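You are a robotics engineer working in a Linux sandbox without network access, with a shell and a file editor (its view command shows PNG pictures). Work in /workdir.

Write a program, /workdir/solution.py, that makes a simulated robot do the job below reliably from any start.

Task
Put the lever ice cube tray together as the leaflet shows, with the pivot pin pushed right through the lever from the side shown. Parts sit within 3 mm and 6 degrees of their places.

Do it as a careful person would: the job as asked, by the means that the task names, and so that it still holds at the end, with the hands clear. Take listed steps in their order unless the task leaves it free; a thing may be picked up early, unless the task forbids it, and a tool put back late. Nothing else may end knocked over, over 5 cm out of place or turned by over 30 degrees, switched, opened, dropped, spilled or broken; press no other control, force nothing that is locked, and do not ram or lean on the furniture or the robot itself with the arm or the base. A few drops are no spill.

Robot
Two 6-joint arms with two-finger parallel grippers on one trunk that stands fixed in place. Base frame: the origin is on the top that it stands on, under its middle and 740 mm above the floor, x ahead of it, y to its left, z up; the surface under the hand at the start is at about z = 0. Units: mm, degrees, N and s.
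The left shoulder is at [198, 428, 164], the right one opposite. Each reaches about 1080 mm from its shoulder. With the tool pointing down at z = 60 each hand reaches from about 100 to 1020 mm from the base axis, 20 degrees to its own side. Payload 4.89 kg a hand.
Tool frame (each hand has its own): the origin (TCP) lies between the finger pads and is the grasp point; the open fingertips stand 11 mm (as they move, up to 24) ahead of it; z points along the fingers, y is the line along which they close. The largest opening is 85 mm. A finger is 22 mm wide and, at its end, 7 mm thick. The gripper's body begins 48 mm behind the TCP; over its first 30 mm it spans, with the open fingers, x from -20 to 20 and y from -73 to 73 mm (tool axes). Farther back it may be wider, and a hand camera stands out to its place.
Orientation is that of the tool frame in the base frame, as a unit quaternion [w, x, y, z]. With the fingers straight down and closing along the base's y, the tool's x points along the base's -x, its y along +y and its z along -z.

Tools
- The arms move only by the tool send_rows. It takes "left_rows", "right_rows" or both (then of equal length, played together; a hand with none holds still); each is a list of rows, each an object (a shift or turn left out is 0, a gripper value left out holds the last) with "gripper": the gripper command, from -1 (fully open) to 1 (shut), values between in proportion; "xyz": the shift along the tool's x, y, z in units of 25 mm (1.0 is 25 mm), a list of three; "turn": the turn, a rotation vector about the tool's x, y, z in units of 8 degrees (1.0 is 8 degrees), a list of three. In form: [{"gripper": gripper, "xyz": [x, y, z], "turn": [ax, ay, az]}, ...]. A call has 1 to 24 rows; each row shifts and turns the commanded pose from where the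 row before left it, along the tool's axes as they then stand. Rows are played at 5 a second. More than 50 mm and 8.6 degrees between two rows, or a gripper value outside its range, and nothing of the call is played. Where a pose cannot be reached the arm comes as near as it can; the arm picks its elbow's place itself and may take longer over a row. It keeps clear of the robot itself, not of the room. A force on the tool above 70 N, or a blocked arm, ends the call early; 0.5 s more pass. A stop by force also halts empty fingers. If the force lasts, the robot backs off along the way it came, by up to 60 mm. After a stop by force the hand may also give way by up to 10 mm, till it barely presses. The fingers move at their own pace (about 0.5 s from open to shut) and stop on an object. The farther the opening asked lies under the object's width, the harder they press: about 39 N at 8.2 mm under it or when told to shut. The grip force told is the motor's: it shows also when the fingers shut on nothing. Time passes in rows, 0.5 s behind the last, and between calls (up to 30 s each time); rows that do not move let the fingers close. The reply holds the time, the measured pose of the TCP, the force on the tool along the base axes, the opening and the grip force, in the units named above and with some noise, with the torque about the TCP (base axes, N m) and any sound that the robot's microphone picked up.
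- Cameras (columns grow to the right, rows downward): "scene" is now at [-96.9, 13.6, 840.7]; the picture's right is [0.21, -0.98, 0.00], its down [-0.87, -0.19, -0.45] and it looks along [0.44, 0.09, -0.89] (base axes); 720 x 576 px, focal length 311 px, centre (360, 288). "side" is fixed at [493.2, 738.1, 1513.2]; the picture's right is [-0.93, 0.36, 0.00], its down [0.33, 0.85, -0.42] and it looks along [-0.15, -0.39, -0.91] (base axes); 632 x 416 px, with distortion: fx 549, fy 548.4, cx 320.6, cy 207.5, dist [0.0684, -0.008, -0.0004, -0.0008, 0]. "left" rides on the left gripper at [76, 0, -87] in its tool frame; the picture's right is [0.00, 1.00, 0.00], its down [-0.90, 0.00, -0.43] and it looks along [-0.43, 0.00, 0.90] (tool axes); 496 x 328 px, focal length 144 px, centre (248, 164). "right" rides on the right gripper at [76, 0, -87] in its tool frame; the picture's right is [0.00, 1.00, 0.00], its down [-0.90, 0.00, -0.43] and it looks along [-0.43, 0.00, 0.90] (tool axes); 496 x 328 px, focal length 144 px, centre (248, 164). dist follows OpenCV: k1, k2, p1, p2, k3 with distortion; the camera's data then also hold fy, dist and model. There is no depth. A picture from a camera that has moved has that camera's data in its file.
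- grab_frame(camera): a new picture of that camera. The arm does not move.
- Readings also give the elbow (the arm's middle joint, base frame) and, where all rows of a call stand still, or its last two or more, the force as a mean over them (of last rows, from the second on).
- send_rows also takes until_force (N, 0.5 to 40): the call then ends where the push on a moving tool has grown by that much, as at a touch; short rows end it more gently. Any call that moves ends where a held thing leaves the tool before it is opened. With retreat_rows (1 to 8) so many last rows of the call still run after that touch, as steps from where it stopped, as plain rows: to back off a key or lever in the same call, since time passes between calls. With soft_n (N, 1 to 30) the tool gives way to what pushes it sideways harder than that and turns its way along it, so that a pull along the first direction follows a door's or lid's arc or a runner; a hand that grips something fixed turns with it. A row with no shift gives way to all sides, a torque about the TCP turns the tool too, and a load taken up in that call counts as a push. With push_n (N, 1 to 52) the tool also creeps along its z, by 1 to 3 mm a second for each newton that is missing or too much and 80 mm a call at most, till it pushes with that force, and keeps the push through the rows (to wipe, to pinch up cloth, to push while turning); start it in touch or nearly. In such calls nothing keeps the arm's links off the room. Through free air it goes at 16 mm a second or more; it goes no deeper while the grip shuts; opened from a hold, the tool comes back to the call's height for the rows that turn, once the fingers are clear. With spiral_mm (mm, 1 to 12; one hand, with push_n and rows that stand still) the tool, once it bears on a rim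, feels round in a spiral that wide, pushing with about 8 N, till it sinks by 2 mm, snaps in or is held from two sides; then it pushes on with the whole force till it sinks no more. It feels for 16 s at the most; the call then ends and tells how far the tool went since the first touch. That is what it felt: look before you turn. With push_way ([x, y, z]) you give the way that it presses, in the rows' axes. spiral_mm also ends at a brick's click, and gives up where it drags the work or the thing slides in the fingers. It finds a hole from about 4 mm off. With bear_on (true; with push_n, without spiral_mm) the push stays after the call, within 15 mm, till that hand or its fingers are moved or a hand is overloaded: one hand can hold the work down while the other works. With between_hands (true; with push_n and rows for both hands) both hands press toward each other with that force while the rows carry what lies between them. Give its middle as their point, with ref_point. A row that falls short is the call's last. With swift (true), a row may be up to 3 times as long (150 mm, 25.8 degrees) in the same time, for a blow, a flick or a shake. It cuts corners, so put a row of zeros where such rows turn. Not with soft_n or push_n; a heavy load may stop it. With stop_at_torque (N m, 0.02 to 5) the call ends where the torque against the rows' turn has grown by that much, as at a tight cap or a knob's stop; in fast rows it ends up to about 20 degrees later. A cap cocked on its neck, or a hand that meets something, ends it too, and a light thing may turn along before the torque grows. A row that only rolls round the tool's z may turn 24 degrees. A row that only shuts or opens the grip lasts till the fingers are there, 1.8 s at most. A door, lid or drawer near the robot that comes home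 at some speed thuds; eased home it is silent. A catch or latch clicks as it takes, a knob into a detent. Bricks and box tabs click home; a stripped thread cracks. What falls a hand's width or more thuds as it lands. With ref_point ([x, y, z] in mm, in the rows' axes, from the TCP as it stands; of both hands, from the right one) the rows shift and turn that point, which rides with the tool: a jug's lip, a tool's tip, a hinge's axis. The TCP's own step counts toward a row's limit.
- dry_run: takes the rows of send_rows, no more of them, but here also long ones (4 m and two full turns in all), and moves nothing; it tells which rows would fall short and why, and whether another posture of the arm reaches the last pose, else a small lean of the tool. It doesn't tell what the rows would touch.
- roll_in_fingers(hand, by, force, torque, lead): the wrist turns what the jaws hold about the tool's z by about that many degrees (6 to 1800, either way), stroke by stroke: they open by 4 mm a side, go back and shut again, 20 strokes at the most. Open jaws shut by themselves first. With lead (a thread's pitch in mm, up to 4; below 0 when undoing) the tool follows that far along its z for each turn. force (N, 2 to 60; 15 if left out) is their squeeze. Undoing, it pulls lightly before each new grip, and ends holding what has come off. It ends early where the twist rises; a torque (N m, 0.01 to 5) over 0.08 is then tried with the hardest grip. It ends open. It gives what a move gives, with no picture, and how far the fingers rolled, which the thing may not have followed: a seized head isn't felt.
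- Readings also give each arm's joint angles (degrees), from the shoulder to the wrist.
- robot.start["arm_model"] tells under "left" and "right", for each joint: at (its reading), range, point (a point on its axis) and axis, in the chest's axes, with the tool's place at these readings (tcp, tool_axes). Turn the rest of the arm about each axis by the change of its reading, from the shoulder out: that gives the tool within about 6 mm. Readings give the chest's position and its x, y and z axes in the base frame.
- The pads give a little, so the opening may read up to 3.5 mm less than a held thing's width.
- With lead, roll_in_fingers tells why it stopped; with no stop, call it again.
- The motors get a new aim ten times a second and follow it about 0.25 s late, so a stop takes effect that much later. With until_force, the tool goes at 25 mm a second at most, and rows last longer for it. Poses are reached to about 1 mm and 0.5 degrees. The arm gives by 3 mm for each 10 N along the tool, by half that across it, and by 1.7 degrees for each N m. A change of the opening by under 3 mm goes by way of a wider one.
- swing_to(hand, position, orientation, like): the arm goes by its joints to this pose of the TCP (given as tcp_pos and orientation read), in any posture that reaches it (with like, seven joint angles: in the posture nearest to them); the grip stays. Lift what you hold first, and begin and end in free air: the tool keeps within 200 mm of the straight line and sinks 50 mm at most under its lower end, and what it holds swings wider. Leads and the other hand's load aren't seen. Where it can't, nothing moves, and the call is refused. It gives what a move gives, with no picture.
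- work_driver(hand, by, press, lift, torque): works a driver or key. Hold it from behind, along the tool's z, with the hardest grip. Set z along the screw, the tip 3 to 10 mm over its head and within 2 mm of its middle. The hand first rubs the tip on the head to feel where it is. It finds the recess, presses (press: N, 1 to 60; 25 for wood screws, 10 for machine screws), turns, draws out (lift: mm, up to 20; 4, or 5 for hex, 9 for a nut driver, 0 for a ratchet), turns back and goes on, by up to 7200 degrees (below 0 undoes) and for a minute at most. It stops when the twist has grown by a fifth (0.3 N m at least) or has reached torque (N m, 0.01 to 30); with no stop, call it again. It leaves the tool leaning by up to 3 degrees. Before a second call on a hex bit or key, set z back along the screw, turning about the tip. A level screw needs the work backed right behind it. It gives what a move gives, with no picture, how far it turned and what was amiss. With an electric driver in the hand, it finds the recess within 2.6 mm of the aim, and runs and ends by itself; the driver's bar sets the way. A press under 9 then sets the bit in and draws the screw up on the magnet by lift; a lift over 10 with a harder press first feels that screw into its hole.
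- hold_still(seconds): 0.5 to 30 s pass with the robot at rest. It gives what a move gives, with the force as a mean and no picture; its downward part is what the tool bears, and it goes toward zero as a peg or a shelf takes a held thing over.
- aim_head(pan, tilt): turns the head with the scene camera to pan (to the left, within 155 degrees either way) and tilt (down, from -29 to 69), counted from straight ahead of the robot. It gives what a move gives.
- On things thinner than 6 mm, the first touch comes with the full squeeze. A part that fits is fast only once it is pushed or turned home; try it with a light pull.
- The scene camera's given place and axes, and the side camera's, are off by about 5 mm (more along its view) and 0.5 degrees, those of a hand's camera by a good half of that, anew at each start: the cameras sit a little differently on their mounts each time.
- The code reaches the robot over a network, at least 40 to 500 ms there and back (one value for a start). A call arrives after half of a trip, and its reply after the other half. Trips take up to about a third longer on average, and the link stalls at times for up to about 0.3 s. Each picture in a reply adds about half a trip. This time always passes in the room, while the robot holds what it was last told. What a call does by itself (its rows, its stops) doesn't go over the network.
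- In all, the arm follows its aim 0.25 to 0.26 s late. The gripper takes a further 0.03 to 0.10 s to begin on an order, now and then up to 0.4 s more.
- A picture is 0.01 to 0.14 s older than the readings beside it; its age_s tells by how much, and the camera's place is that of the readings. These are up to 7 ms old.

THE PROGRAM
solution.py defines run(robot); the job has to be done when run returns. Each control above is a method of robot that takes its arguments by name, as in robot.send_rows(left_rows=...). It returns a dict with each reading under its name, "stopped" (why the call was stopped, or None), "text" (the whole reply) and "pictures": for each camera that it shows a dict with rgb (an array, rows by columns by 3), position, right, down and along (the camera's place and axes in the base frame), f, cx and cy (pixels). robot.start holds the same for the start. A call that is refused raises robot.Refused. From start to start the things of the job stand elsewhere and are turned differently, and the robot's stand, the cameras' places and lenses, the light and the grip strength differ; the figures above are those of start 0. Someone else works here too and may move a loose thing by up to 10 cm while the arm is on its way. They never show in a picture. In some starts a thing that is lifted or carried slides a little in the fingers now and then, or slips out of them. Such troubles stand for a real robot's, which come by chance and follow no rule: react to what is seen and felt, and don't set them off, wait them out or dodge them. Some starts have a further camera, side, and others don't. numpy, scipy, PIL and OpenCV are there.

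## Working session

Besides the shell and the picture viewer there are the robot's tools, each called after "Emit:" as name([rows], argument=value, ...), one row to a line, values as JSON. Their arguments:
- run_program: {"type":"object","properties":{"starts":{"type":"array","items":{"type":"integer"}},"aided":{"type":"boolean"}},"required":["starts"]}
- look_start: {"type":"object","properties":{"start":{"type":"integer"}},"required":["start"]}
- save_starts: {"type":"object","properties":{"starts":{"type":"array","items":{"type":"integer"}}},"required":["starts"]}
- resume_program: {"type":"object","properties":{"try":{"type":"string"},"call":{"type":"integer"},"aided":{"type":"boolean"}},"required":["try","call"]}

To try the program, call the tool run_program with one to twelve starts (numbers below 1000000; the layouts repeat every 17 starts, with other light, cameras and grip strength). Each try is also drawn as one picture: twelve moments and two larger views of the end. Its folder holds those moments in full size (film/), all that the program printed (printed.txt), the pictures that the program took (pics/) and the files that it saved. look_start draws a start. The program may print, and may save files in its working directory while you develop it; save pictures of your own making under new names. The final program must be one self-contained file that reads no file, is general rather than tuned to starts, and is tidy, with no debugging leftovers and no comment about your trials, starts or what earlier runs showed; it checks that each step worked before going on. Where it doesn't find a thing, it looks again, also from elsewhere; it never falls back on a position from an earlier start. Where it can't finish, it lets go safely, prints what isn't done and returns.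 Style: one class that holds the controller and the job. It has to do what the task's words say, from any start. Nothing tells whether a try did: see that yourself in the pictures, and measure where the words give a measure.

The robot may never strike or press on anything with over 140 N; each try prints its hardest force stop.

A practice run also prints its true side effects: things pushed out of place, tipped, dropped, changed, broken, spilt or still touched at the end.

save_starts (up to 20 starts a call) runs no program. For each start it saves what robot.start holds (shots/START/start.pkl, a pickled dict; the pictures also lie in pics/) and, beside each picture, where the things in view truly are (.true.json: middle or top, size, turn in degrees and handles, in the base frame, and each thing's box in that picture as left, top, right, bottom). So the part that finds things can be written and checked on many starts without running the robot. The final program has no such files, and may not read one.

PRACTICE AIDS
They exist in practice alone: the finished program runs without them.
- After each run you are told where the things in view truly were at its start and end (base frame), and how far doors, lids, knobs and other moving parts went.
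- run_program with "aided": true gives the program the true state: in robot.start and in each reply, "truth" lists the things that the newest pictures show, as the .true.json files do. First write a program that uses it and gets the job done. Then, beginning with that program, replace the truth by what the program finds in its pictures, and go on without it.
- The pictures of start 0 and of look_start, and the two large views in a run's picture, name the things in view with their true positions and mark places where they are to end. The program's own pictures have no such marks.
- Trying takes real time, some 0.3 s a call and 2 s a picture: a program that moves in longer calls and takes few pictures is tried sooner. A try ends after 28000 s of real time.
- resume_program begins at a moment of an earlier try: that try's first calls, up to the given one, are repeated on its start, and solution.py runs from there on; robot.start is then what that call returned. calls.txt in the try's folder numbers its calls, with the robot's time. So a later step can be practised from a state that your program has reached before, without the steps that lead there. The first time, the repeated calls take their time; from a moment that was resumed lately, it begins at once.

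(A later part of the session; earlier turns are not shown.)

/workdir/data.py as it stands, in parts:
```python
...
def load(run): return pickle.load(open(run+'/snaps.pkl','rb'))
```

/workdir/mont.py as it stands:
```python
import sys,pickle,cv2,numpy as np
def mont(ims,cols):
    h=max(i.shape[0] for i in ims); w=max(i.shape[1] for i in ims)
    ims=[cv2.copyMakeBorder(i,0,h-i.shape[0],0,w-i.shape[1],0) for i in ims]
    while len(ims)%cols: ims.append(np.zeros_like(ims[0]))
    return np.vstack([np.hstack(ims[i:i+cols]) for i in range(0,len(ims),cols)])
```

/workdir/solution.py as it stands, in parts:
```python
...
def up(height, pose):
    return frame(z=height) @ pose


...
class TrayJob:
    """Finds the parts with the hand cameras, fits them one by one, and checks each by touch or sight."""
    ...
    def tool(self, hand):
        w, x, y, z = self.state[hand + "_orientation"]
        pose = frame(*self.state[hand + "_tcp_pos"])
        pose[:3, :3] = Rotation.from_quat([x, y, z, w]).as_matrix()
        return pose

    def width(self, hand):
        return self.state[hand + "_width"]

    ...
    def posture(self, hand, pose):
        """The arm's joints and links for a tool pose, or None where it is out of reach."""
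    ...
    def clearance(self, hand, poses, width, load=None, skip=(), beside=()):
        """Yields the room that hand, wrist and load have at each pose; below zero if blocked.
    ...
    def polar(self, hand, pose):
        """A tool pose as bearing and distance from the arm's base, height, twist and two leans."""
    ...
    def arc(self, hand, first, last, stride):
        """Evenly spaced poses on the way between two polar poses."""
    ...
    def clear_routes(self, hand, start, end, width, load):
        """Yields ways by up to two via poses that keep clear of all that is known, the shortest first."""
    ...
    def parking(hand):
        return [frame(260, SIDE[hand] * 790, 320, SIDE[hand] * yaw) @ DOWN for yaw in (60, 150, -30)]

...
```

Emit:
run_program(starts=[130,133,136,141,142,143,144,145,146,55,37,56], aided=true)

```text
start 130: the program ran to its end; ended at 556 s after 386 calls; force stops 0; side effects: none; picture: runs/032_start130/film.png
truly, at the start (base frame, mm): ice cube pan middle [196.0, -126.0, 19.0], turned -72.0 degrees; slotted spine middle [486.0, -425.0, 36.0], turned -94.0 degrees; divider middle [452.0, 298.0, 29.0], turned -119.0 degrees; divider middle [432.0, 261.0, 29.0], turned -119.0 degrees; divider middle [412.0, 224.0, 29.0], turned -119.0 degrees; divider middle [391.0, 188.0, 29.0], turned -119.0 degrees; divider middle [371.0, 151.0, 29.0], turned -119.0 degrees; divider middle [351.0, 114.0, 29.0], turned -119.0 degrees; link rail middle [384.0, -355.0, 18.0], turned -101.0 degrees; lever middle [260.0, -394.0, 10.0], turned -74.0 degrees; pivot pin middle [457.0, -126.0, 7.0], turned -89.0 degrees; leaflet middle [670.0, -233.0, 133.0], turned -103.0 degrees; spine stand middle [486.0, -425.0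, 8.0], turned -94.0 degrees; rail rest middle [384.0, -355.0, 6.0], turned -101.0 degrees; divider stand middle [402.0, 206.0, 9.0], turned -119.0 degrees
truly, at the end (base frame, mm): ice cube pan middle [195.0, -127.0, 19.0], turned -72.0 degrees; slotted spine middle [195.0, -127.0, 35.0], turned 108.0 degrees; divider middle [168.0, -46.0, 28.0], turned 108.0 degrees; divider middle [179.0, -78.0, 28.0], turned 108.0 degrees; divider middle [190.0, -111.0, 28.0], turned 108.0 degrees; divider middle [200.0, -143.0, 28.0], turned 108.0 degrees; divider middle [211.0, -175.0, 28.0], turned -72.0 degrees; divider middle [221.0, -208.0, 28.0], turned -72.0 degrees; link rail middle [195.0, -127.0, 42.0], turned -72.0 degrees; lever middle [191.0, -111.0, 57.0], turned 109.0 degrees; pivot pin middle [164.0, -23.0, 58.0], turned 108.0 degrees
['The tray is assembled.\n']

start 133: the program ran to its end; ended at 576 s after 379 calls; force stops 0; side effects: none; picture: runs/032_start133/film.png
truly, at the start (base frame, mm): ice cube pan middle [251.0, 18.0, 19.0], turned -98.0 degrees; slotted spine middle [332.0, -325.0, 36.0], turned -102.0 degrees; divider middle [266.0, 460.0, 29.0], turned -62.0 degrees; divider middle [285.0, 423.0, 29.0], turned -62.0 degrees; divider middle [304.0, 386.0, 29.0], turned -62.0 degrees; divider middle [324.0, 348.0, 29.0], turned -62.0 degrees; divider middle [343.0, 311.0, 29.0], turned -62.0 degrees; divider middle [363.0, 274.0, 29.0], turned -62.0 degrees; link rail middle [235.0, -284.0, 18.0], turned -96.0 degrees; lever middle [47.0, -212.0, 10.0], turned 32.0 degrees; pivot pin middle [391.0, 19.0, 7.0], turned -102.0 degrees; leaflet middle [587.0, 122.0, 133.0], turned -76.0 degrees; divider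 stand middle [314.0, 367.0, 9.0], turned -62.0 degrees
truly, at the end (base frame, mm): ice cube pan middle [250.0, 19.0, 19.0], turned -99.0 degrees; slotted spine middle [250.0, 18.0, 35.0], turned -99.0 degrees; divider middle [237.0, -66.0, 28.0], turned -99.0 degrees; divider middle [242.0, -32.0, 28.0], turned -99.0 degrees; divider middle [247.0, 1.0, 28.0], turned -99.0 degrees; divider middle [252.0, 35.0, 28.0], turned -99.0 degrees; divider middle [258.0, 69.0, 28.0], turned -99.0 degrees; divider middle [263.0, 102.0, 28.0], turned -99.0 degrees; link rail middle [249.0, 18.0, 42.0], turned -99.0 degrees; lever middle [247.0, 3.0, 57.0], turned -99.0 degrees; pivot pin middle [228.0, -87.0, 58.0], turned -98.0 degrees
['The tray is assembled.\n']

start 136: the program ran to its end; ended at 586 s after 374 calls; force stops 0; side effects: none; picture: runs/032_start136/film.png
truly, at the start (base frame, mm): ice cube pan middle [280.0, 109.0, 19.0], turned 66.0 degrees; slotted spine middle [504.0, -207.0, 36.0], turned -117.0 degrees; divider middle [311.0, 530.0, 29.0], turned -59.0 degrees; divider middle [332.0, 494.0, 29.0], turned -59.0 degrees; divider middle [354.0, 458.0, 29.0], turned -59.0 degrees; divider middle [375.0, 422.0, 29.0], turned -59.0 degrees; divider middle [397.0, 386.0, 29.0], turned -59.0 degrees; divider middle [418.0, 350.0, 29.0], turned -59.0 degrees; link rail middle [282.0, -216.0, 18.0], turned -97.0 degrees; lever middle [143.0, -196.0, 10.0], turned 136.0 degrees; pivot pin middle [444.0, -24.0, 7.0], turned -107.0 degrees; leaflet middle [603.0, 229.0, 133.0], turned -93.0 degrees; spine stand middle [504.0, -207.0, 8.0], turned -117.0 degrees; rail rest middle [282.0, -216.0, 6.0], turned -97.0 degrees
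truly, at the end (base frame, mm): ice cube pan middle [279.0, 109.0, 19.0], turned 66.0 degrees; slotted spine middle [278.0, 109.0, 35.0], turned -114.0 degrees; divider middle [244.0, 31.0, 28.0], turned -114.0 degrees; divider middle [257.0, 62.0, 28.0], turned -114.0 degrees; divider middle [271.0, 94.0, 28.0], turned -114.0 degrees; divider middle [285.0, 125.0, 28.0], turned -114.0 degrees; divider middle [299.0, 156.0, 28.0], turned -114.0 degrees; divider middle [313.0, 187.0, 28.0], turned -114.0 degrees; link rail middle [278.0, 110.0, 42.0], turned -114.0 degrees; lever middle [271.0, 94.0, 57.0], turned -114.0 degrees; pivot pin middle [229.0, 13.0, 57.0], turned -119.0 degrees
['The tray is assembled.\n']

start 141: the program ran to its end; ended at 565 s after 347 calls; force stops 0; side effects: none; picture: runs/032_start141/film.png
truly, at the start (base frame, mm): ice cube pan middle [201.0, -99.0, 19.0], turned 29.0 degrees; slotted spine middle [493.0, -401.0, 36.0], turned -72.0 degrees; divider middle [266.0, 331.0, 29.0], turned -89.0 degrees; divider middle [267.0, 289.0, 29.0], turned -89.0 degrees; divider middle [267.0, 247.0, 29.0], turned -89.0 degrees; divider middle [268.0, 205.0, 29.0], turned -89.0 degrees; divider middle [268.0, 163.0, 29.0], turned -89.0 degrees; divider middle [269.0, 121.0, 29.0], turned -89.0 degrees; link rail middle [366.0, -326.0, 18.0], turned -65.0 degrees; lever middle [192.0, -307.0, 10.0], turned 157.0 degrees; pivot pin middle [479.0, -89.0, 7.0], turned -121.0 degrees; spine stand middle [493.0, -401.0, 8.0], turned -72.0 degrees; rail rest middle [366.0, -326.0, 6.0], turned -65.0 degrees; leaflet middle [665.0, 37.0, 133.0], turned -91.0 degrees; divider stand middle [267.0, 226.0, 9.0], turned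 -89.0 degrees
truly, at the end (base frame, mm): ice cube pan middle [203.0, -98.0, 19.0], turned 29.0 degrees; slotted spine middle [203.0, -97.0, 35.0], turned 29.0 degrees; divider middle [278.0, -57.0, 28.0], turned -151.0 degrees; divider middle [248.0, -73.0, 28.0], turned -151.0 degrees; divider middle [218.0, -90.0, 28.0], turned -151.0 degrees; divider middle [188.0, -106.0, 28.0], turned -151.0 degrees; divider middle [158.0, -122.0, 28.0], turned -151.0 degrees; divider middle [129.0, -139.0, 28.0], turned -151.0 degrees; link rail middle [203.0, -98.0, 42.0], turned 29.0 degrees; lever middle [217.0, -90.0, 57.0], turned 29.0 degrees; pivot pin middle [300.0, -49.0, 58.0], turned 29.0 degrees
['The tray is assembled.\n']

start 142: the program ran to its end; ended at 521 s after 342 calls; force stops 0; side effects: none; picture: runs/032_start142/film.png
truly, at the start (base frame, mm): ice cube pan middle [275.0, 28.0, 19.0], turned 177.0 degrees; slotted spine middle [378.0, -330.0, 36.0], turned -81.0 degrees; divider middle [252.0, 399.0, 29.0], turned -59.0 degrees; divider middle [273.0, 363.0, 29.0], turned -59.0 degrees; divider middle [295.0, 327.0, 29.0], turned -59.0 degrees; divider middle [316.0, 291.0, 29.0], turned -59.0 degrees; divider middle [338.0, 255.0, 29.0], turned -59.0 degrees; divider middle [359.0, 219.0, 29.0], turned -59.0 degrees; link rail middle [279.0, -217.0, 18.0], turned -88.0 degrees; lever middle [72.0, -253.0, 10.0], turned -161.0 degrees; pivot pin middle [368.0, -77.0, 7.0], turned -54.0 degrees; leaflet middle [558.0, -58.0, 133.0], turned -80.0 degrees; divider stand middle [306.0, 309.0, 9.0], turned -59.0 degrees; rail rest middle [279.0, -217.0, 6.0], turned -88.0 degrees; spine stand middle [378.0,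 -330.0, 8.0], turned -81.0 degrees
truly, at the end (base frame, mm): ice cube pan middle [275.0, 28.0, 19.0], turned 177.0 degrees; slotted spine middle [276.0, 28.0, 35.0], turned -3.0 degrees; divider middle [361.0, 23.0, 28.0], turned 177.0 degrees; divider middle [327.0, 25.0, 28.0], turned 177.0 degrees; divider middle [293.0, 27.0, 28.0], turned 177.0 degrees; divider middle [259.0, 29.0, 28.0], turned 177.0 degrees; divider middle [225.0, 31.0, 28.0], turned 177.0 degrees; divider middle [191.0, 33.0, 28.0], turned 177.0 degrees; link rail middle [275.0, 28.0, 42.0], turned -3.0 degrees; lever middle [291.0, 28.0, 57.0], turned -3.0 degrees; pivot pin middle [383.0, 19.0, 58.0], turned -8.0 degrees
['The tray is assembled.\n']

start 143: the program ran to its end; ended at 669 s after 362 calls; force stops 0; side effects: none; picture: runs/032_start143/film.png
truly, at the start (base frame, mm): ice cube pan middle [336.0, 40.0, 19.0], turned -13.0 degrees; slotted spine middle [366.0, -237.0, 36.0], turned -119.0 degrees; divider middle [288.0, 421.0, 29.0], turned -118.0 degrees; divider middle [269.0, 383.0, 29.0], turned -118.0 degrees; divider middle [249.0, 346.0, 29.0], turned -118.0 degrees; divider middle [230.0, 309.0, 29.0], turned -118.0 degrees; divider middle [210.0, 272.0, 29.0], turned -118.0 degrees; divider middle [191.0, 235.0, 29.0], turned -118.0 degrees; link rail middle [259.0, -309.0, 18.0], turned -88.0 degrees; lever middle [112.0, -233.0, 10.0], turned 40.0 degrees; pivot pin middle [338.0, -87.0, 7.0], turned -97.0 degrees; leaflet middle [645.0, 59.0, 133.0], turned -76.0 degrees; spine stand middle [366.0, -237.0, 8.0], turned -119.0 degrees
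truly, at the end (base frame, mm): ice cube pan middle [338.0, 39.0, 19.0], turned -13.0 degrees; slotted spine middle [338.0, 38.0, 35.0], turned -13.0 degrees; divider middle [420.0, 19.0, 28.0], turned 167.0 degrees; divider middle [387.0, 27.0, 28.0], turned 167.0 degrees; divider middle [354.0, 35.0, 28.0], turned 167.0 degrees; divider middle [321.0, 43.0, 28.0], turned 167.0 degrees; divider middle [288.0, 50.0, 28.0], turned 167.0 degrees; divider middle [255.0, 58.0, 28.0], turned 167.0 degrees; link rail middle [337.0, 39.0, 42.0], turned -14.0 degrees; lever middle [353.0, 34.0, 57.0], turned -14.0 degrees; pivot pin middle [431.0, -11.0, 11.0], turned -11.0 degrees
['The tray is assembled.\n']

start 144: the program ran to its end; ended at 208 s after 106 calls; force stops 0; side effects: none; picture: runs/032_start144/film.png
truly, at the start (base frame, mm): ice cube pan middle [267.0, -46.0, 19.0], turned -93.0 degrees; slotted spine middle [489.0, -332.0, 36.0], turned -113.0 degrees; divider middle [449.0, 394.0, 29.0], turned -110.0 degrees; divider middle [435.0, 355.0, 29.0], turned -110.0 degrees; divider middle [421.0, 315.0, 29.0], turned -110.0 degrees; divider middle [407.0, 276.0, 29.0], turned -110.0 degrees; divider middle [392.0, 236.0, 29.0], turned -110.0 degrees; divider middle [378.0, 197.0, 29.0], turned -110.0 degrees; link rail middle [381.0, -249.0, 18.0], turned -85.0 degrees; lever middle [226.0, -288.0, 10.0], turned 18.0 degrees; pivot pin middle [394.0, -71.0, 7.0], turned -66.0 degrees; leaflet middle [682.0, -76.0, 133.0], turned -82.0 degrees; divider stand middle [414.0, 296.0, 9.0], turned -110.0 degrees; rail rest middle [381.0, -249.0, 6.0], turned -85.0 degrees; spine stand middle [489.0, -332.0, 8.0], turned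 -113.0 degrees
truly, at the end (base frame, mm): ice cube pan middle [267.0, -46.0, 19.0], turned -93.0 degrees; slotted spine middle [477.0, -275.0, 31.0], turned -111.0 degrees; divider middle [449.0, 394.0, 29.0], turned -110.0 degrees; divider middle [435.0, 355.0, 29.0], turned -110.0 degrees; divider middle [421.0, 315.0, 29.0], turned -110.0 degrees; divider middle [407.0, 276.0, 29.0], turned -110.0 degrees; divider middle [392.0, 236.0, 29.0], turned -110.0 degrees; divider middle [378.0, 197.0, 29.0], turned -110.0 degrees; link rail middle [381.0, -249.0, 18.0], turned -85.0 degrees; lever middle [226.0, -288.0, 10.0], turned 18.0 degrees; pivot pin middle [394.0, -71.0, 7.0], turned -66.0 degrees; spine stand middle [489.0, -332.0, 8.0], turned -113.0 degrees; leaflet middle [682.0, -76.0, 133.0], turned -82.0 degrees; rail rest middle [381.0, -249.0, 6.0], turned -85.0 degrees
['Not done: spine, dividers, link rail, lever, pivot pin, straightening the lever (the left hand finds no clear way aside).\n']

start 145: the program ran to its end; ended at 569 s after 375 calls; force stops 0; side effects: none; picture: runs/032_start145/film.png
truly, at the start (base frame, mm): ice cube pan middle [185.0, 119.0, 19.0], turned 71.0 degrees; slotted spine middle [424.0, -206.0, 36.0], turned -98.0 degrees; divider middle [433.0, 450.0, 29.0], turned -113.0 degrees; divider middle [417.0, 411.0, 29.0], turned -113.0 degrees; divider middle [400.0, 372.0, 29.0], turned -113.0 degrees; divider middle [384.0, 334.0, 29.0], turned -113.0 degrees; divider middle [367.0, 295.0, 29.0], turned -113.0 degrees; divider middle [350.0, 257.0, 29.0], turned -113.0 degrees; link rail middle [339.0, -102.0, 18.0], turned -82.0 degrees; lever middle [164.0, -235.0, 10.0],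 turned -104.0 degrees; pivot pin middle [384.0, 84.0, 7.0], turned -83.0 degrees; leaflet middle [648.0, 89.0, 133.0], turned -83.0 degrees; divider stand middle [392.0, 353.0, 9.0], turned -113.0 degrees; rail rest middle [339.0, -102.0, 6.0], turned -82.0 degrees; spine stand middle [424.0, -206.0, 8.0], turned -98.0 degrees
truly, at the end (base frame, mm): ice cube pan middle [184.0, 119.0, 19.0], turned 71.0 degrees; slotted spine middle [184.0, 120.0, 35.0], turned 71.0 degrees; divider middle [211.0, 200.0, 28.0], turned -109.0 degrees; divider middle [200.0, 168.0, 28.0], turned -109.0 degrees; divider middle [189.0, 136.0, 28.0], turned -109.0 degrees; divider middle [179.0, 104.0, 28.0], turned -109.0 degrees; divider middle [168.0, 72.0, 28.0], turned -109.0 degrees; divider middle [157.0, 39.0, 28.0], turned -109.0 degrees; link rail middle [184.0, 119.0, 42.0], turned -108.0 degrees; lever middle [188.0, 135.0, 57.0], turned 72.0 degrees; pivot pin middle [221.0, 221.0, 58.0], turned 71.0 degrees
['The tray is assembled.\n']

start 146: the program ran to its end; ended at 591 s after 367 calls; force stops 0; side effects: none; picture: runs/032_start146/film.png
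truly, at the start (base frame, mm): ice cube pan middle [171.0, 146.0, 19.0], turned -174.0 degrees; slotted spine middle [404.0, -266.0, 36.0], turned -65.0 degrees; divider middle [390.0, 505.0, 29.0], turned -119.0 degrees; divider middle [370.0, 468.0, 29.0], turned -119.0 degrees; divider middle [349.0, 431.0, 29.0], turned -119.0 degrees; divider middle [329.0, 395.0, 29.0], turned -119.0 degrees; divider middle [308.0, 358.0, 29.0], turned -119.0 degrees; divider middle [288.0, 321.0, 29.0], turned -119.0 degrees; link rail middle [240.0, -194.0, 18.0], turned -72.0 degrees; lever middle [120.0, -164.0, 10.0], turned -94.0 degrees; pivot pin middle [391.0, -25.0, 7.0], turned -93.0 degrees; leaflet middle [653.0, 151.0, 133.0], turned -107.0 degrees; spine stand middle [404.0, -266.0, 8.0], turned -65.0 degrees
truly, at the end (base frame, mm): ice cube pan middle [173.0, 145.0, 19.0], turned -173.0 degrees; slotted spine middle [173.0, 146.0, 35.0], turned 7.0 degrees; divider middle [257.0, 155.0, 28.0], turned -173.0 degrees; divider middle [223.0, 151.0, 28.0], turned -173.0 degrees; divider middle [190.0, 147.0, 28.0], turned -173.0 degrees; divider middle [156.0, 143.0, 28.0], turned -173.0 degrees; divider middle [122.0, 139.0, 28.0], turned -173.0 degrees; divider middle [88.0, 135.0, 28.0], turned -173.0 degrees; link rail middle [172.0, 145.0, 42.0], turned 7.0 degrees; lever middle [188.0, 147.0, 57.0], turned 7.0 degrees; pivot pin middle [280.0, 154.0, 58.0], turned 6.0 degrees
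['The tray is assembled.\n']

start 55: the program ran to its end; ended at 708 s after 468 calls; force stops 0; side effects: none; picture: runs/032_start55/film.png
truly, at the start (base frame, mm): ice cube pan middle [241.0, -33.0, 19.0], turned 107.0 degrees; slotted spine middle [467.0, -288.0, 36.0], turned -90.0 degrees; divider middle [312.0, 356.0, 29.0], turned -116.0 degrees; divider middle [293.0, 319.0, 29.0], turned -116.0 degrees; divider middle [275.0, 281.0, 29.0], turned -116.0 degrees; divider middle [256.0, 243.0, 29.0], turned -116.0 degrees; divider middle [237.0, 205.0, 29.0], turned -116.0 degrees; divider middle [219.0, 168.0, 29.0], turned -116.0 degrees; link rail middle [384.0, -313.0, 18.0], turned -88.0 degrees; lever middle [303.0, -335.0, 10.0], turned -81.0 degrees; pivot pin middle [286.0, -198.0, 7.0], turned -95.0 degrees; leaflet middle [662.0, -72.0, 133.0], turned -95.0 degrees; divider stand middle [265.0, 262.0, 9.0], turned -116.0 degrees; spine stand middle [467.0, -288.0, 8.0], turned -90.0 degrees; rail rest middle [384.0, -313.0, 6.0], turned -88.0 degrees
truly, at the end (base frame, mm): ice cube pan middle [240.0, -34.0, 19.0], turned 107.0 degrees; slotted spine middle [240.0, -34.0, 35.0], turned -73.0 degrees; divider middle [264.0, -115.0, 28.0], turned 107.0 degrees; divider middle [254.0, -83.0, 28.0], turned 107.0 degrees; divider middle [245.0, -50.0, 28.0], turned 107.0 degrees; divider middle [235.0, -18.0, 28.0], turned -73.0 degrees; divider middle [225.0, 15.0, 28.0], turned -73.0 degrees; divider middle [215.0, 47.0, 28.0], turned -73.0 degrees; link rail middle [239.0, -34.0, 42.0], turned -73.0 degrees; lever middle [244.0, -50.0, 57.0], turned -73.0 degrees; pivot pin middle [268.0, -139.0, 58.0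], turned -70.0 degrees
['The tray is assembled.\n']

start 37: the program ran to its end; ended at 628 s after 370 calls; force stops 0; side effects: none; picture: runs/032_start37/film.png
truly, at the start (base frame, mm): ice cube pan middle [375.0, -15.0, 19.0], turned -169.0 degrees; slotted spine middle [468.0, -450.0, 36.0], turned -77.0 degrees; divider middle [360.0, 317.0, 29.0], turned -86.0 degrees; divider middle [363.0, 275.0, 29.0], turned -86.0 degrees; divider middle [366.0, 233.0, 29.0], turned -86.0 degrees; divider middle [369.0, 191.0, 29.0], turned -86.0 degrees; divider middle [372.0, 149.0, 29.0], turned -86.0 degrees; divider middle [375.0, 107.0, 29.0], turned -86.0 degrees; link rail middle [339.0, -429.0, 18.0], turned -114.0 degrees; lever middle [191.0, -496.0, 10.0], turned -101.0 degrees; pivot pin middle [414.0, -251.0, 7.0], turned -70.0 degrees; divider stand middle [367.0, 212.0, 9.0], turned -86.0 degrees; leaflet middle [657.0, -48.0, 133.0], turned -99.0 degrees; spine stand middle [468.0, -450.0, 8.0], turned -77.0 degrees
truly, at the end (base frame, mm): ice cube pan middle [376.0, -18.0, 19.0], turned -169.0 degrees; slotted spine middle [377.0, -18.0, 35.0], turned 11.0 degrees; divider middle [460.0, -1.0, 28.0], turned -169.0 degrees; divider middle [426.0, -8.0, 28.0], turned -169.0 degrees; divider middle [393.0, -15.0, 28.0], turned -169.0 degrees; divider middle [360.0, -21.0, 28.0], turned -169.0 degrees; divider middle [326.0, -28.0, 28.0], turned -169.0 degrees; divider middle [293.0, -35.0, 28.0], turned -169.0 degrees; link rail middle [377.0, -18.0, 42.0], turned 11.0 degrees; lever middle [392.0, -15.0, 57.0], turned 11.0 degrees; pivot pin middle [485.0, -36.0, 24.0], turned -1.0 degrees
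['The tray is assembled.\n']

start 56: the program ran to its end; ended at 630 s after 384 calls; force stops 0; side effects: none; picture: runs/032_start56/film.png
truly, at the start (base frame, mm): ice cube pan middle [201.0, -99.0, 19.0], turned 29.0 degrees; slotted spine middle [493.0, -401.0, 36.0], turned -72.0 degrees; divider middle [266.0, 331.0, 29.0], turned -89.0 degrees; divider middle [267.0, 289.0, 29.0], turned -89.0 degrees; divider middle [267.0, 247.0, 29.0], turned -89.0 degrees; divider middle [268.0, 205.0, 29.0], turned -89.0 degrees; divider middle [268.0, 163.0, 29.0], turned -89.0 degrees; divider middle [269.0, 121.0, 29.0], turned -89.0 degrees; link rail middle [366.0, -326.0, 18.0], turned -65.0 degrees; lever middle [192.0, -307.0, 10.0], turned 157.0 degrees; pivot pin middle [479.0, -89.0, 7.0], turned -121.0 degrees; leaflet middle [665.0, 37.0, 133.0], turned -91.0 degrees; spine stand middle [493.0, -401.0, 8.0], turned -72.0 degrees; rail rest middle [366.0, -326.0, 6.0], turned -65.0 degrees; divider stand middle [267.0, 226.0, 9.0], turned -89.0 degrees
truly, at the end (base frame, mm): ice cube pan middle [200.0, -98.0, 19.0], turned 29.0 degrees; slotted spine middle [200.0, -98.0, 35.0], turned 29.0 degrees; divider middle [274.0, -56.0, 28.0], turned -151.0 degrees; divider middle [245.0, -73.0, 28.0], turned -151.0 degrees; divider middle [215.0, -90.0, 28.0], turned -151.0 degrees; divider middle [185.0, -106.0, 28.0], turned -151.0 degrees; divider middle [156.0, -123.0, 28.0], turned -151.0 degrees; divider middle [126.0, -140.0, 28.0], turned -151.0 degrees; link rail middle [201.0, -98.0, 42.0], turned 29.0 degrees; lever middle [214.0, -90.0, 57.0], turned 30.0 degrees; pivot pin middle [296.0, -49.0, 58.0], turned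 26.0 degrees
['The tray is assembled.\n']
```

```bash
cd /workdir; for k in 143 37 136 142 55 56 130 133 141 145 146; do echo "== $k"; sed -n '/push_in pin/,$p' runs/032_start$k/log.txt | grep -v "align pan\|cpu" | sed 's/np.float64//; s/array//' | cut -c1-190; done
```

```text
== 143
 628  push_in pin True off [-1.9 -0.6  0.9] F [ 1.5 -0.7 -4.1] w 14.8
 634    align pin 0.78 err [ 0.6 -0.6  2.5] 2.5 tilt 95 #41
 634   offset_in_tray pin (([-0.4, -0.7]), (1.9))
 637    align pin 0.78 err [-0.9 -0.4  2.5] 0.8 tilt 95 #42
 637   offset_in_tray pin (([-1.9, -0.6]), (0.0))
 637  seated pin True
 640   align lever 0.73 err [ 0.7  0.7 -0. ] -0.1 tilt 0 #43
 640  offset_in_tray lever (([1.6, 0. ]), (1.2))
 649  reach_for right lever [-4.   0.  25.4] x [-1.  0. -0.]
 658   align lever 0.75 err [ 2.   0.4 -0. ] 0.1 tilt 0 #44
 658  offset_in_tray lever (([ 2.6, -0.3]), (-0.6))
The tray is assembled.
 668  END [('spine', [0.2, -1.0, 16.0], 0, 1), ('rail', [-1.0, -0.2, 23.0], -1, 0), ('lever', [15.7, -1.4, 38.0], -1, 0), ('pin', [102.0, -27.3, -8.0], 2, 90)]
== 37
 592  push_in pin True off [-1.3 -0.7  1. ] F [ 1.8  0.1 -5.1] w 15.0
 598    align pin 0.66 err [-0.3  0.6  2.5] 0.9 tilt 95 #41
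 598   offset_in_tray pin (([ 0.3, -0.3]), (0.5))
 601    align pin 0.74 err [0.2 0.3 2.5] 0.8 tilt 95 #42
 601   offset_in_tray pin (([ 0.3, -0.2]), (0.3))
 601  seated pin True
 604   align lever 0.68 err [ 0.8 -0.1 -0. ] 0.3 tilt 0 #43
 604  offset_in_tray lever (([1.4, 0. ]), (0.9))
 610  reach_for right lever [-4.   0.  25.4] x [-1.  0. -0.]
 618   align lever 0.66 err [ 1.4  0.4 -0. ] -0.1 tilt 0 #44
 618  offset_in_tray lever (([2. , 0.2]), (-0.5))
The tray is assembled.
 627  END [('spine', [1.0, -0.2, 16.0], 0, 0), ('rail', [1.0, -0.2, 23.0], 0, 0), ('lever', [16.3, -0.2, 38.0], 0, 0), ('pin', [103.2, -39.3, 5.0], -12, 180)]
== 136
 555  push_in pin True off [-1.7 -0.4  0.1] F [-1.   0.2 -0. ] w 14.8
 559    align pin 0.74 err [ 0.4 -0.1  2.5] 1.7 tilt 95 #43
 559   offset_in_tray pin (([ 0.1, -0.2]), (3.0))
 561    align pin 0.63 err [ 0.7 -0.1  2.5] 0.5 tilt 95 #44
 561   offset_in_tray pin (([ 0.1, -0.4]), (1.7))
 561  seated pin True
 563   align lever 0.71 err [-0.7  0.2  0. ] -0.4 tilt 0 #45
 563  offset_in_tray lever (([ 0.5, -1.3]), (1.9))
 569  reach_for right lever [-4.  -0.  25.4] x [ 1. -0. -0.]
 576   align lever 0.68 err [-1.  -0.2 -0. ] -0.2 tilt 0 #46
 576  offset_in_tray lever (([ 0.7, -0.5]), (0.0))
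The tray is assembled.
 585  END [('spine', [0.4, -0.9, 16.0], 0, 0), ('rail', [-0.5, -1.3, 23.0], 0, 0), ('lever', [17.0, -1.1, 38.0], 0, 0), ('pin', [108.1, -6.2, 38.0], -5, 96)]
== 142
 492  push_in pin True off [-1.5  0.3  0.8] F [ 0.2  0.1 -2.7] w 14.8
 496    align pin 0.68 err [0.1 0.1 2.5] 0.9 tilt 95 #41
 496   offset_in_tray pin (([0.7, 0.2]), (-0.9))
 498    align pin 0.62 err [0.3 0.2 2.5] 0.6 tilt 95 #42
 498   offset_in_tray pin (([1. , 0.3]), (-1.2))
 498  seated pin True
 500   align lever 0.71 err [ 0.9  0.6 -0. ] 0.3 tilt 0 #43
 500  offset_in_tray lever (([1. , 1.2]), (0.5))
 506  reach_for right lever [-4.   0.  25.4] x [-1.  0. -0.]
 512   align lever 0.70 err [ 1.9 -0.3 -0. ] 0.1 tilt 0 #44
 512  offset_in_tray lever (([2.5, 0.4]), (0.2))
The tray is assembled.
 520  END [('spine', [1.0, 0.1, 16.0], 0, 1), ('rail', [0.0, 0.0, 23.0], 0, 0), ('lever', [16.0, 0.9, 38.0], 0, 0), ('pin', [108.3, -3.1, 39.0], -5, 96)]
== 55
 677  push_in pin True off [-1.8 -0.9  0.7] F [0.7 0.4 0.8] w 14.9
 681    align pin 0.56 err [0.5 0.4 2.5] 1.1 tilt 95 #51
 681   offset_in_tray pin (([ 0.4, -0.8]), (0.6))
 684    align pin 0.45 err [-1.1  0.5  2.5] 0.9 tilt 95 #52
 684   offset_in_tray pin (([-1.6, -0.5]), (0.1))
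 684  seated pin True
 686   align lever 0.63 err [0.3 0.7 0. ] -0.3 tilt 0 #53
 686  offset_in_tray lever (([ 1.2, -0.7]), (1.1))
 692  reach_for right lever [-4.  -0.  25.4] x [ 1. -0. -0.]
 700   align lever 0.64 err [-0.8  0.2  0. ] 0.0 tilt 0 #54
 700  offset_in_tray lever (([ 0.3, -0.2]), (0.4))
The tray is assembled.
 708  END [('spine', [0.0, 0.0, 16.0], 0, 1), ('rail', [-0.3, -1.0, 23.0], 0, 0), ('lever', [16.5, -0.7, 38.0], 0, 0), ('pin', [108.6, -3.2, 39.0], 3, 96)]
== 56
 583  push_in pin True off [-1.3  0.5  1.1] F [ 0.6 -0.8 -1.7] w 14.8
 588    align pin 0.69 err [-0.4  0.7  2.5] -0.3 tilt 95 #40
 588   offset_in_tray pin (([-1.3,  0.8]), (-1.5))
 590    align pin 0.60 err [-0.4  0.8  2.5] 0.0 tilt 95 #41
 590   offset_in_tray pin (([-1.6,  0.7]), (-1.3))
 602    align pin 0.59 err [-1.1  0.2  2.5] 0.3 tilt 95 #42
 602   offset_in_tray pin (([-0.3,  0.7]), (-0.9))
 604    align pin 0.60 err [-1.3  0.3  2.5] -1.1 tilt 95 #43
 604   offset_in_tray pin (([-1. ,  0.6]), (-2.3))
 604  seated pin True
 607   align lever 0.72 err [ 0.8  0.5 -0. ] -0.6 tilt 0 #44
 607  offset_in_tray lever (([ 0.6, -0.6]), (1.2))
 613  reach_for right lever [-4.   0.  25.4] x [-1.  0. -0.]
 621   align lever 0.68 err [ 0.6 -0.3 -0. ] -0.6 tilt 0 #45
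 621  offset_in_tray lever (([1.5, 0.2]), (0.2))
The tray is assembled.
 629  END [('spine', [0.0, 0.0, 16.0], 0, 1), ('rail', [0.9, -0.5, 23.0], 0, 0), ('lever', [16.1, 0.1, 38.0], 1, 0), ('pin', [107.7, -4.2, 39.0], -3, 95)]
== 130
 533  push_in pin True off [-1.6 -0.6  1.4] F [ 2.3  0.8 -0.3] w 14.7
 537    align pin 0.70 err [-0.4 -0.3  2.5] 1.1 tilt 95 #44
 537   offset_in_tray pin (([ 0.1, -0.7]), (1.3))
 537     go FAIL right [ 60.4 -56.7 128.9] -162
 547    align pin 0.78 err [0.1 0.4 2.5] 0.7 tilt 95 #45
 547   offset_in_tray pin (([ 0.5, -0.5]), (0.9))
 547  seated pin True
 548   align lever 0.73 err [-0.1  0.7 -0. ] -0.3 tilt 0 #46
 548  offset_in_tray lever (([ 1.1, -0.4]), (0.9))
The tray is assembled.
 556  END [('spine', [0.0, 0.0, 16.0], 0, 1), ('rail', [0.0, 0.0, 23.0], 0, 0), ('lever', [16.5, -1.1, 38.0], 1, 0), ('pin', [108.5, -2.4, 39.0], 0, 95)]
== 133
 548  push_in pin True off [-1.1  0.3  1. ] F [ 0.6 -0.7 -0.2] w 14.5
 552    align pin 0.76 err [-0.4  0.1  2.5] -0.5 tilt 95 #45
 552   offset_in_tray pin (([-0.4,  0.6]), (-0.8))
 554    align pin 0.53 err [1.  0.6 2.5] 2.5 tilt 95 #46
 554   offset_in_tray pin (([0.5, 0.9]), (2.1))
 554  seated pin True
 556   align lever 0.76 err [-0.5  0.7 -0. ] -0.7 tilt 0 #47
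 556  offset_in_tray lever (([-0. ,  0.4]), (1.0))
 561  reach_for right lever [-4.  -0.  25.4] x [ 1. -0. -0.]
 568   align lever 0.64 err [-1.1 -0.5 -0. ] 0.4 tilt 0 #48
 568  offset_in_tray lever (([-0.2, -0.9]), (0.1))
The tray is assembled.
 576  END [('spine', [1.0, 0.2, 16.0], 0, 0), ('rail', [1.1, -0.8, 23.0], 0, 0), ('lever', [16.3, -0.5, 38.0], 0, 0), ('pin', [108.1, -5.7, 39.0], 1, 96)]
== 141
 547  push_in pin True off [-0.9 -0.9  0.9] F [1.2 0.3 0.3] w 14.5
 552    align pin 0.79 err [0.4 0.3 2.5] -0.6 tilt 95 #40
 552   offset_in_tray pin (([-0.8, -1. ]), (-0.4))
 554    align pin 0.64 err [1.4 0.  2.5] -1.1 tilt 95 #41
 554   offset_in_tray pin (([ 0.2, -1.1]), (-0.9))
 554  seated pin True
 556   align lever 0.74 err [ 0.4  0.5 -0. ] 0.3 tilt 0 #42
 556  offset_in_tray lever (([1.6, 0.3]), (0.4))
The tray is assembled.
 564  END [('spine', [0.5, 0.9, 16.0], 0, 1), ('rail', [0.0, 0.0, 23.0], 0, 0), ('lever', [16.1, 0.2, 38.0], 0, 0), ('pin', [108.6, -3.9, 39.0], 0, 95)]
== 145
 542  push_in pin True off [-1.9 -0.1  0.6] F [ 1.4  0.9 -1.4] w 14.8
 545     go FAIL right [160.5 241.7 128.9] 161
 545     go FAIL right [249.9 291.9 128.9] 71
 554    align pin 0.66 err [ 0.4 -0.3  2.5] -0.7 tilt 95 #43
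 554   offset_in_tray pin (([ 0.6, -0.3]), (-1.0))
 554     go FAIL right [157.8 161.7 128.9] -109
 554     go FAIL right [117.6 256.  128.9] 161
 558    align pin 0.59 err [-0.4  0.1  2.5] 1.2 tilt 95 #44
 558   offset_in_tray pin (([ 0.1, -0. ]), (1.0))
 558  seated pin True
 560   align lever 0.71 err [ 1.  -0.1 -0. ] -0.4 tilt 0 #45
 560  offset_in_tray lever (([1.6, 0.7]), (0.3))
The tray is assembled.
 569  END [('spine', [0.9, 0.3, 16.0], 0, 2), ('rail', [0.0, 0.0, 23.0], 1, 0), ('lever', [16.4, 1.3, 38.0], 1, 0), ('pin', [108.5, -2.3, 39.0], 0, 95)]
== 146
 572  push_in pin True off [-1.1  0.3  1. ] F [ 1.5 -0.7 -3.1] w 14.8
 576    align pin 0.65 err [ 0.2 -0.2  2.5] -0.5 tilt 95 #48
 576   offset_in_tray pin (([-0. ,  0.3]), (-1.0))
 576     go FAIL right [268.  263.  128.9] 97
 580    align pin 0.69 err [ 1.1 -0.1  2.5] -0.2 tilt 95 #49
 580   offset_in_tray pin (([0.5, 0.1]), (-0.8))
 580  seated pin True
 582   align lever 0.71 err [ 0.5  0.2 -0. ] 0.5 tilt 0 #50
 582  offset_in_tray lever (([1.7, 0.1]), (0.8))
The tray is assembled.
 591  END [('spine', [0.1, 1.0, 16.0], 0, 1), ('rail', [-1.0, 0.1, 23.0], 0, 0), ('lever', [15.1, 0.3, 38.0], 0, 0), ('pin', [107.3, -3.4, 39.0], -1, 95)]
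```

```bash
cd /workdir; cut -c1-220 runs/032_start144/log.txt
```

```text
  38   search leaflet 0.59 err [ 1.5 -4.   3.3] -0.5 tilt 0
  38   search pan 0.91 err [3.1 1.8 0. ] 0.1 tilt 0
  38   search spine stand 0.87 err [-0.7 -2.3  0. ] 0.5 tilt 0
  38   search divider stand 0.62 
  38   search rail 0.64 err [1.6 0.7 0. ] -0.2 tilt 0
  38   search lever 0.65 err [ 1.5 -0.5  0. ] 0.4 tilt 0
  38   search pin 0.62 err [0.8 1.2 0. ] 7.9 tilt 90
  38  seek ['leaflet', 'pan', 'spine stand', 'divider stand', 'rail', 'lever', 'pin']
  44     align pan 0.46 err [ 4.1 -1.5  0. ] 0.1 tilt 0 #4
  69    fit cal 0.92 5 err [ 0.1 -0.6  0. ] -0.1 tilt 0
  74    align spine 0.90 err [ 0.5 -0.5  0.3] 0.3 tilt 0 #10
  90   pick right spine True grip [ 6.2  0.  27.8] x [ 1. -0. -0.] w 2.4
  93       STOP lower_in/approach/locate/inspect/go stopped in row 8 (right hand): the held thing left the tool; the commanded pose is now the measured one None
  95      go FAIL right [267.9 -19.7 157.6] 87
  95    locate pan None
  95   approach False [0. 0.]
  95  lower_in spine False off [ 114.7 -169.   -97.9] F [ 0.8 -0.9  0.4] w 0.0
  97    align spine 0.13 err [53.  31.9  5.3] 178.1 tilt 0 #11
  97   locate spine False
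 101     search fallen spine 0.35 
 104     search fallen spine 0.44 
 104      go FAIL right [ 604.7 -152.2  124.4] 97
 104      go FAIL right [ 684.1 -170.2  124.4] 7
 104      go FAIL right [ 532.5 -189.7  124.4] -173
 104      go FAIL right [ 611.9 -207.7  124.4] -83
 110     go FAIL right [ 665.4 -144.   173.3] 98
 112     fit_outline 0.63 #16
 112    locate_fallen spine True [ 467.7 -267.7  -12.6] x [-3.8 -9.2 -0.4] z [ 7.1 -3.2  6.2] []
 112   reach_for None
 130     align pan 0.38 err [-3.4 -0.3  0. ] 0.3 tilt 0 #17
 155    fit cal 0.90 5 err [ 0.1 -0.6  0. ] -0.4 tilt 0
 159      go FAIL left [ 607.9 -166.   124.4] 97
 159      go FAIL left [ 687.2 -184.6  124.3] 7
 172     go FAIL left [ 560.7 -344.7  125.3] -172
 177     fit_outline 0.67 #27
 177    locate_fallen spine True [ 456.5 -280.3   11.6] x [-4.2 -9.  -0.7] z [ 9.  -4.2 -1. ] []
 177   reach_for None
 177      go FAIL left [260. 790. 320.] 60
 177      go FAIL left [260. 790. 320.] 150
 177      go FAIL left [260. 790. 320.] -30
 177      go FAIL left [ 597.2 -279.9  184. ] -172
 177      go FAIL left [260. 790. 320.] 60
 177      go FAIL left [260. 790. 320.] 150
 177      go FAIL left [260. 790. 320.] -30
 177      go FAIL left [ 597.2 -279.9  184. ] -172
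 177      go FAIL left [260. 790. 320.] 60
 177      go FAIL left [260. 790. 320.] 150
 177      go FAIL left [260. 790. 320.] -30
 177      go FAIL left [ 597.2 -279.9  184. ] -172
 177      go FAIL left [260. 790. 320.] 60
 177      go FAIL left [260. 790. 320.] 150
 177      go FAIL left [260. 790. 320.] -30
 177      go FAIL left [ 597.2 -279.9  184. ] -172
Not done: spine, dividers, link rail, lever, pivot pin, straightening the lever (the left hand finds no clear way aside).
 177   go FAIL left [260. 790. 320.] 60
 177   go FAIL left [260. 790. 320.] 150
 177   go FAIL left [260. 790. 320.] -30
 177   go FAIL left [ 597.2 -279.9  184. ] -172
 177   go FAIL left [260. 790. 320.] 60
 177   go FAIL left [260. 790. 320.] 150
 177   go FAIL left [260. 790. 320.] -30
 177   go FAIL left [ 597.2 -279.9  184. ] -172
 177   go FAIL left [260. 790. 320.] 60
 177   go FAIL left [260. 790. 320.] 150
 177   go FAIL left [260. 790. 320.] -30
 177   go FAIL left [ 597.2 -279.9  184. ] -172
 177   go FAIL left [260. 790. 320.] 60
 177   go FAIL left [260. 790. 320.] 150
 177   go FAIL left [260. 790. 320.] -30
 177   go FAIL left [ 597.2 -279.9  184. ] -172
the left hand finds no clear way aside
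 177  END [('spine', [216.1, 223.3, 12.0], -18, 0), ('rail', [195.9, 125.9, -1.0], 8, 0), ('lever', [244.0, -26.5, -9.0], -69, 0), ('pin', [17.4, 128.3, -12.0], 27, 90)]
 177  cpu 188.823723057
```

```bash
cd /workdir; cat show.py | head -30; python3 show.py runs/032_start144 3 10 11 12 13 16 27; cat > dbg144.py <<'P'
import pickle, numpy as np, solution as S
from solution import *
np.set_printoptions(precision=1,suppress=True,linewidth=200)
snaps=pickle.load(open('runs/032_start144/snaps.pkl','rb')); log=pickle.load(open('runs/032_start144/log.pkl','rb'))
class R: start=pickle.load(open('shots/8/start.pkl','rb'))
j=TrayJob(R); 
for l in log: j.state.update(l['reply'])
j.known=dict(snaps[-1]['known'])
print({k:v[:3,3] for k,v in j.known.items()})
T=j.tool('left'); print(T, j.width('left')); a=j.posture('left',T); print(a.room,a.roll)
print(list(j.clearance('left',[T,up(20,T),up(60,T)],85)))
for spot in j.parking('left'):
    print(list(j.clearance('left',[spot],85)), j.polar('left',T), j.polar('left',spot))
    print(np.array(list(j.clearance('left',j.arc('left',j.polar('left',T),j.polar('left',spot),40),85))))
    print(next(j.clear_routes('left',T,spot,85,None),None) is not None)
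P
python3 dbg144.py
```

```text
import sys,pickle,cv2,numpy as np
from mont import mont
S=pickle.load(open(sys.argv[1]+'/snaps.pkl','rb'))
idx=[int(a) for a in sys.argv[3:]] or range(len(S))
ims=[]
for i in idx:
    s=S[i]; im=s['pic']['rgb'][...,::-1].copy()
    cv2.putText(im,f"{i} {s['hand'][0]} {s['tag']}",(4,14),0,.5,(0,255,255)); ims.append(im)
cv2.imwrite('v/a.png',mont(ims,int(sys.argv[2])))
print(len(S))
28
{'leaflet': array([582.8, -85.9,   0. ]), 'pan': array([266.4, -46.1,   0. ]), 'spine stand': array([ 488.4, -332.3,    0. ]), 'spine': array([ 467.7, -267.7,  -12.6]), 'divider stand': array([412.9, 293.7,   0. ]), 'rail': array([ 381.8, -250.6,   12. ]), 'lever': array([ 227.6, -288. ,    0. ]), 'pin': array([390.6, -71.3,   0. ]), 'rail rest': array([ 381.8, -250.6,    0. ])}
[[   1.     0.1    0.   597.2]
 [   0.1   -1.    -0.  -279.9]
 [  -0.     0.    -1.   124. ]
 [   0.     0.     0.     1. ]] 85.2
7.143486898254764 -128.69259812457952
[np.float64(6.706425924378777), np.float64(1.8480238776623992), -inf]
[np.float64(297.2649738598041)] [ -52.5  882.5  124.  -119.9    0.1   -0. ] [ 61.6 420.5 320.   -1.6   0.   -0. ]
[ -17.2  -39.   -41.1  -50.3  -59.5  -59.2  -65.2  -71.4  -75.3  -84.7  -92.4  -97.9 -101.1 -102.1 -100.9  -97.6  -94.5  -90.5  -84.4  -76.3  -66.3  -54.5  -40.9  -25.7  -13.9   -2.4   10.6   25.1
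   41.    58.3   77.    96.9  118.   140.2  160.   180.4  201.6  223.7  246.5  270.   286.   290.4  294.8  299.1  303.4  297.3]
False
[np.float64(208.3319506859389)] [ -52.5  882.5  124.  -119.9    0.1   -0. ] [ 61.6 420.5 320.   88.4   0.   -0. ]
[ -17.4  -38.8  -43.1  -55.4  -59.9  -59.7  -55.9  -69.5  -80.2  -88.1  -93.2  -96.6 -100.8 -102.2 -100.9  -96.9  -90.3  -86.1  -84.3  -80.   -73.1  -63.8  -52.1  -37.9  -23.6  -10.3    5.2   22.8
   42.5   64.1   87.6  110.   127.   145.5  165.6  187.2  210.1  231.8  252.6  257.9  249.5  241.2  232.9  224.7  216.5  208.3]
False
[np.float64(127.66804931406111)] [ -52.5  882.5  124.  -119.9    0.1   -0. ] [ 61.6 420.5 320.  -91.6   0.   -0. ]
[ -16.9  -38.8  -41.   -44.7  -59.5  -63.9  -75.3  -84.6  -91.9  -97.2 -100.6 -102.1 -101.6  -99.4  -96.4  -95.7  -93.3  -89.2  -83.4  -76.1  -67.2  -56.9  -45.1  -31.9  -17.5   -1.8   14.3   30.3
   47.2   65.2   84.   103.7  120.6  121.3  122.   122.7  123.3  123.9  124.5  125.1  125.6  126.1  126.5  127.   127.3  127.7]
False
```

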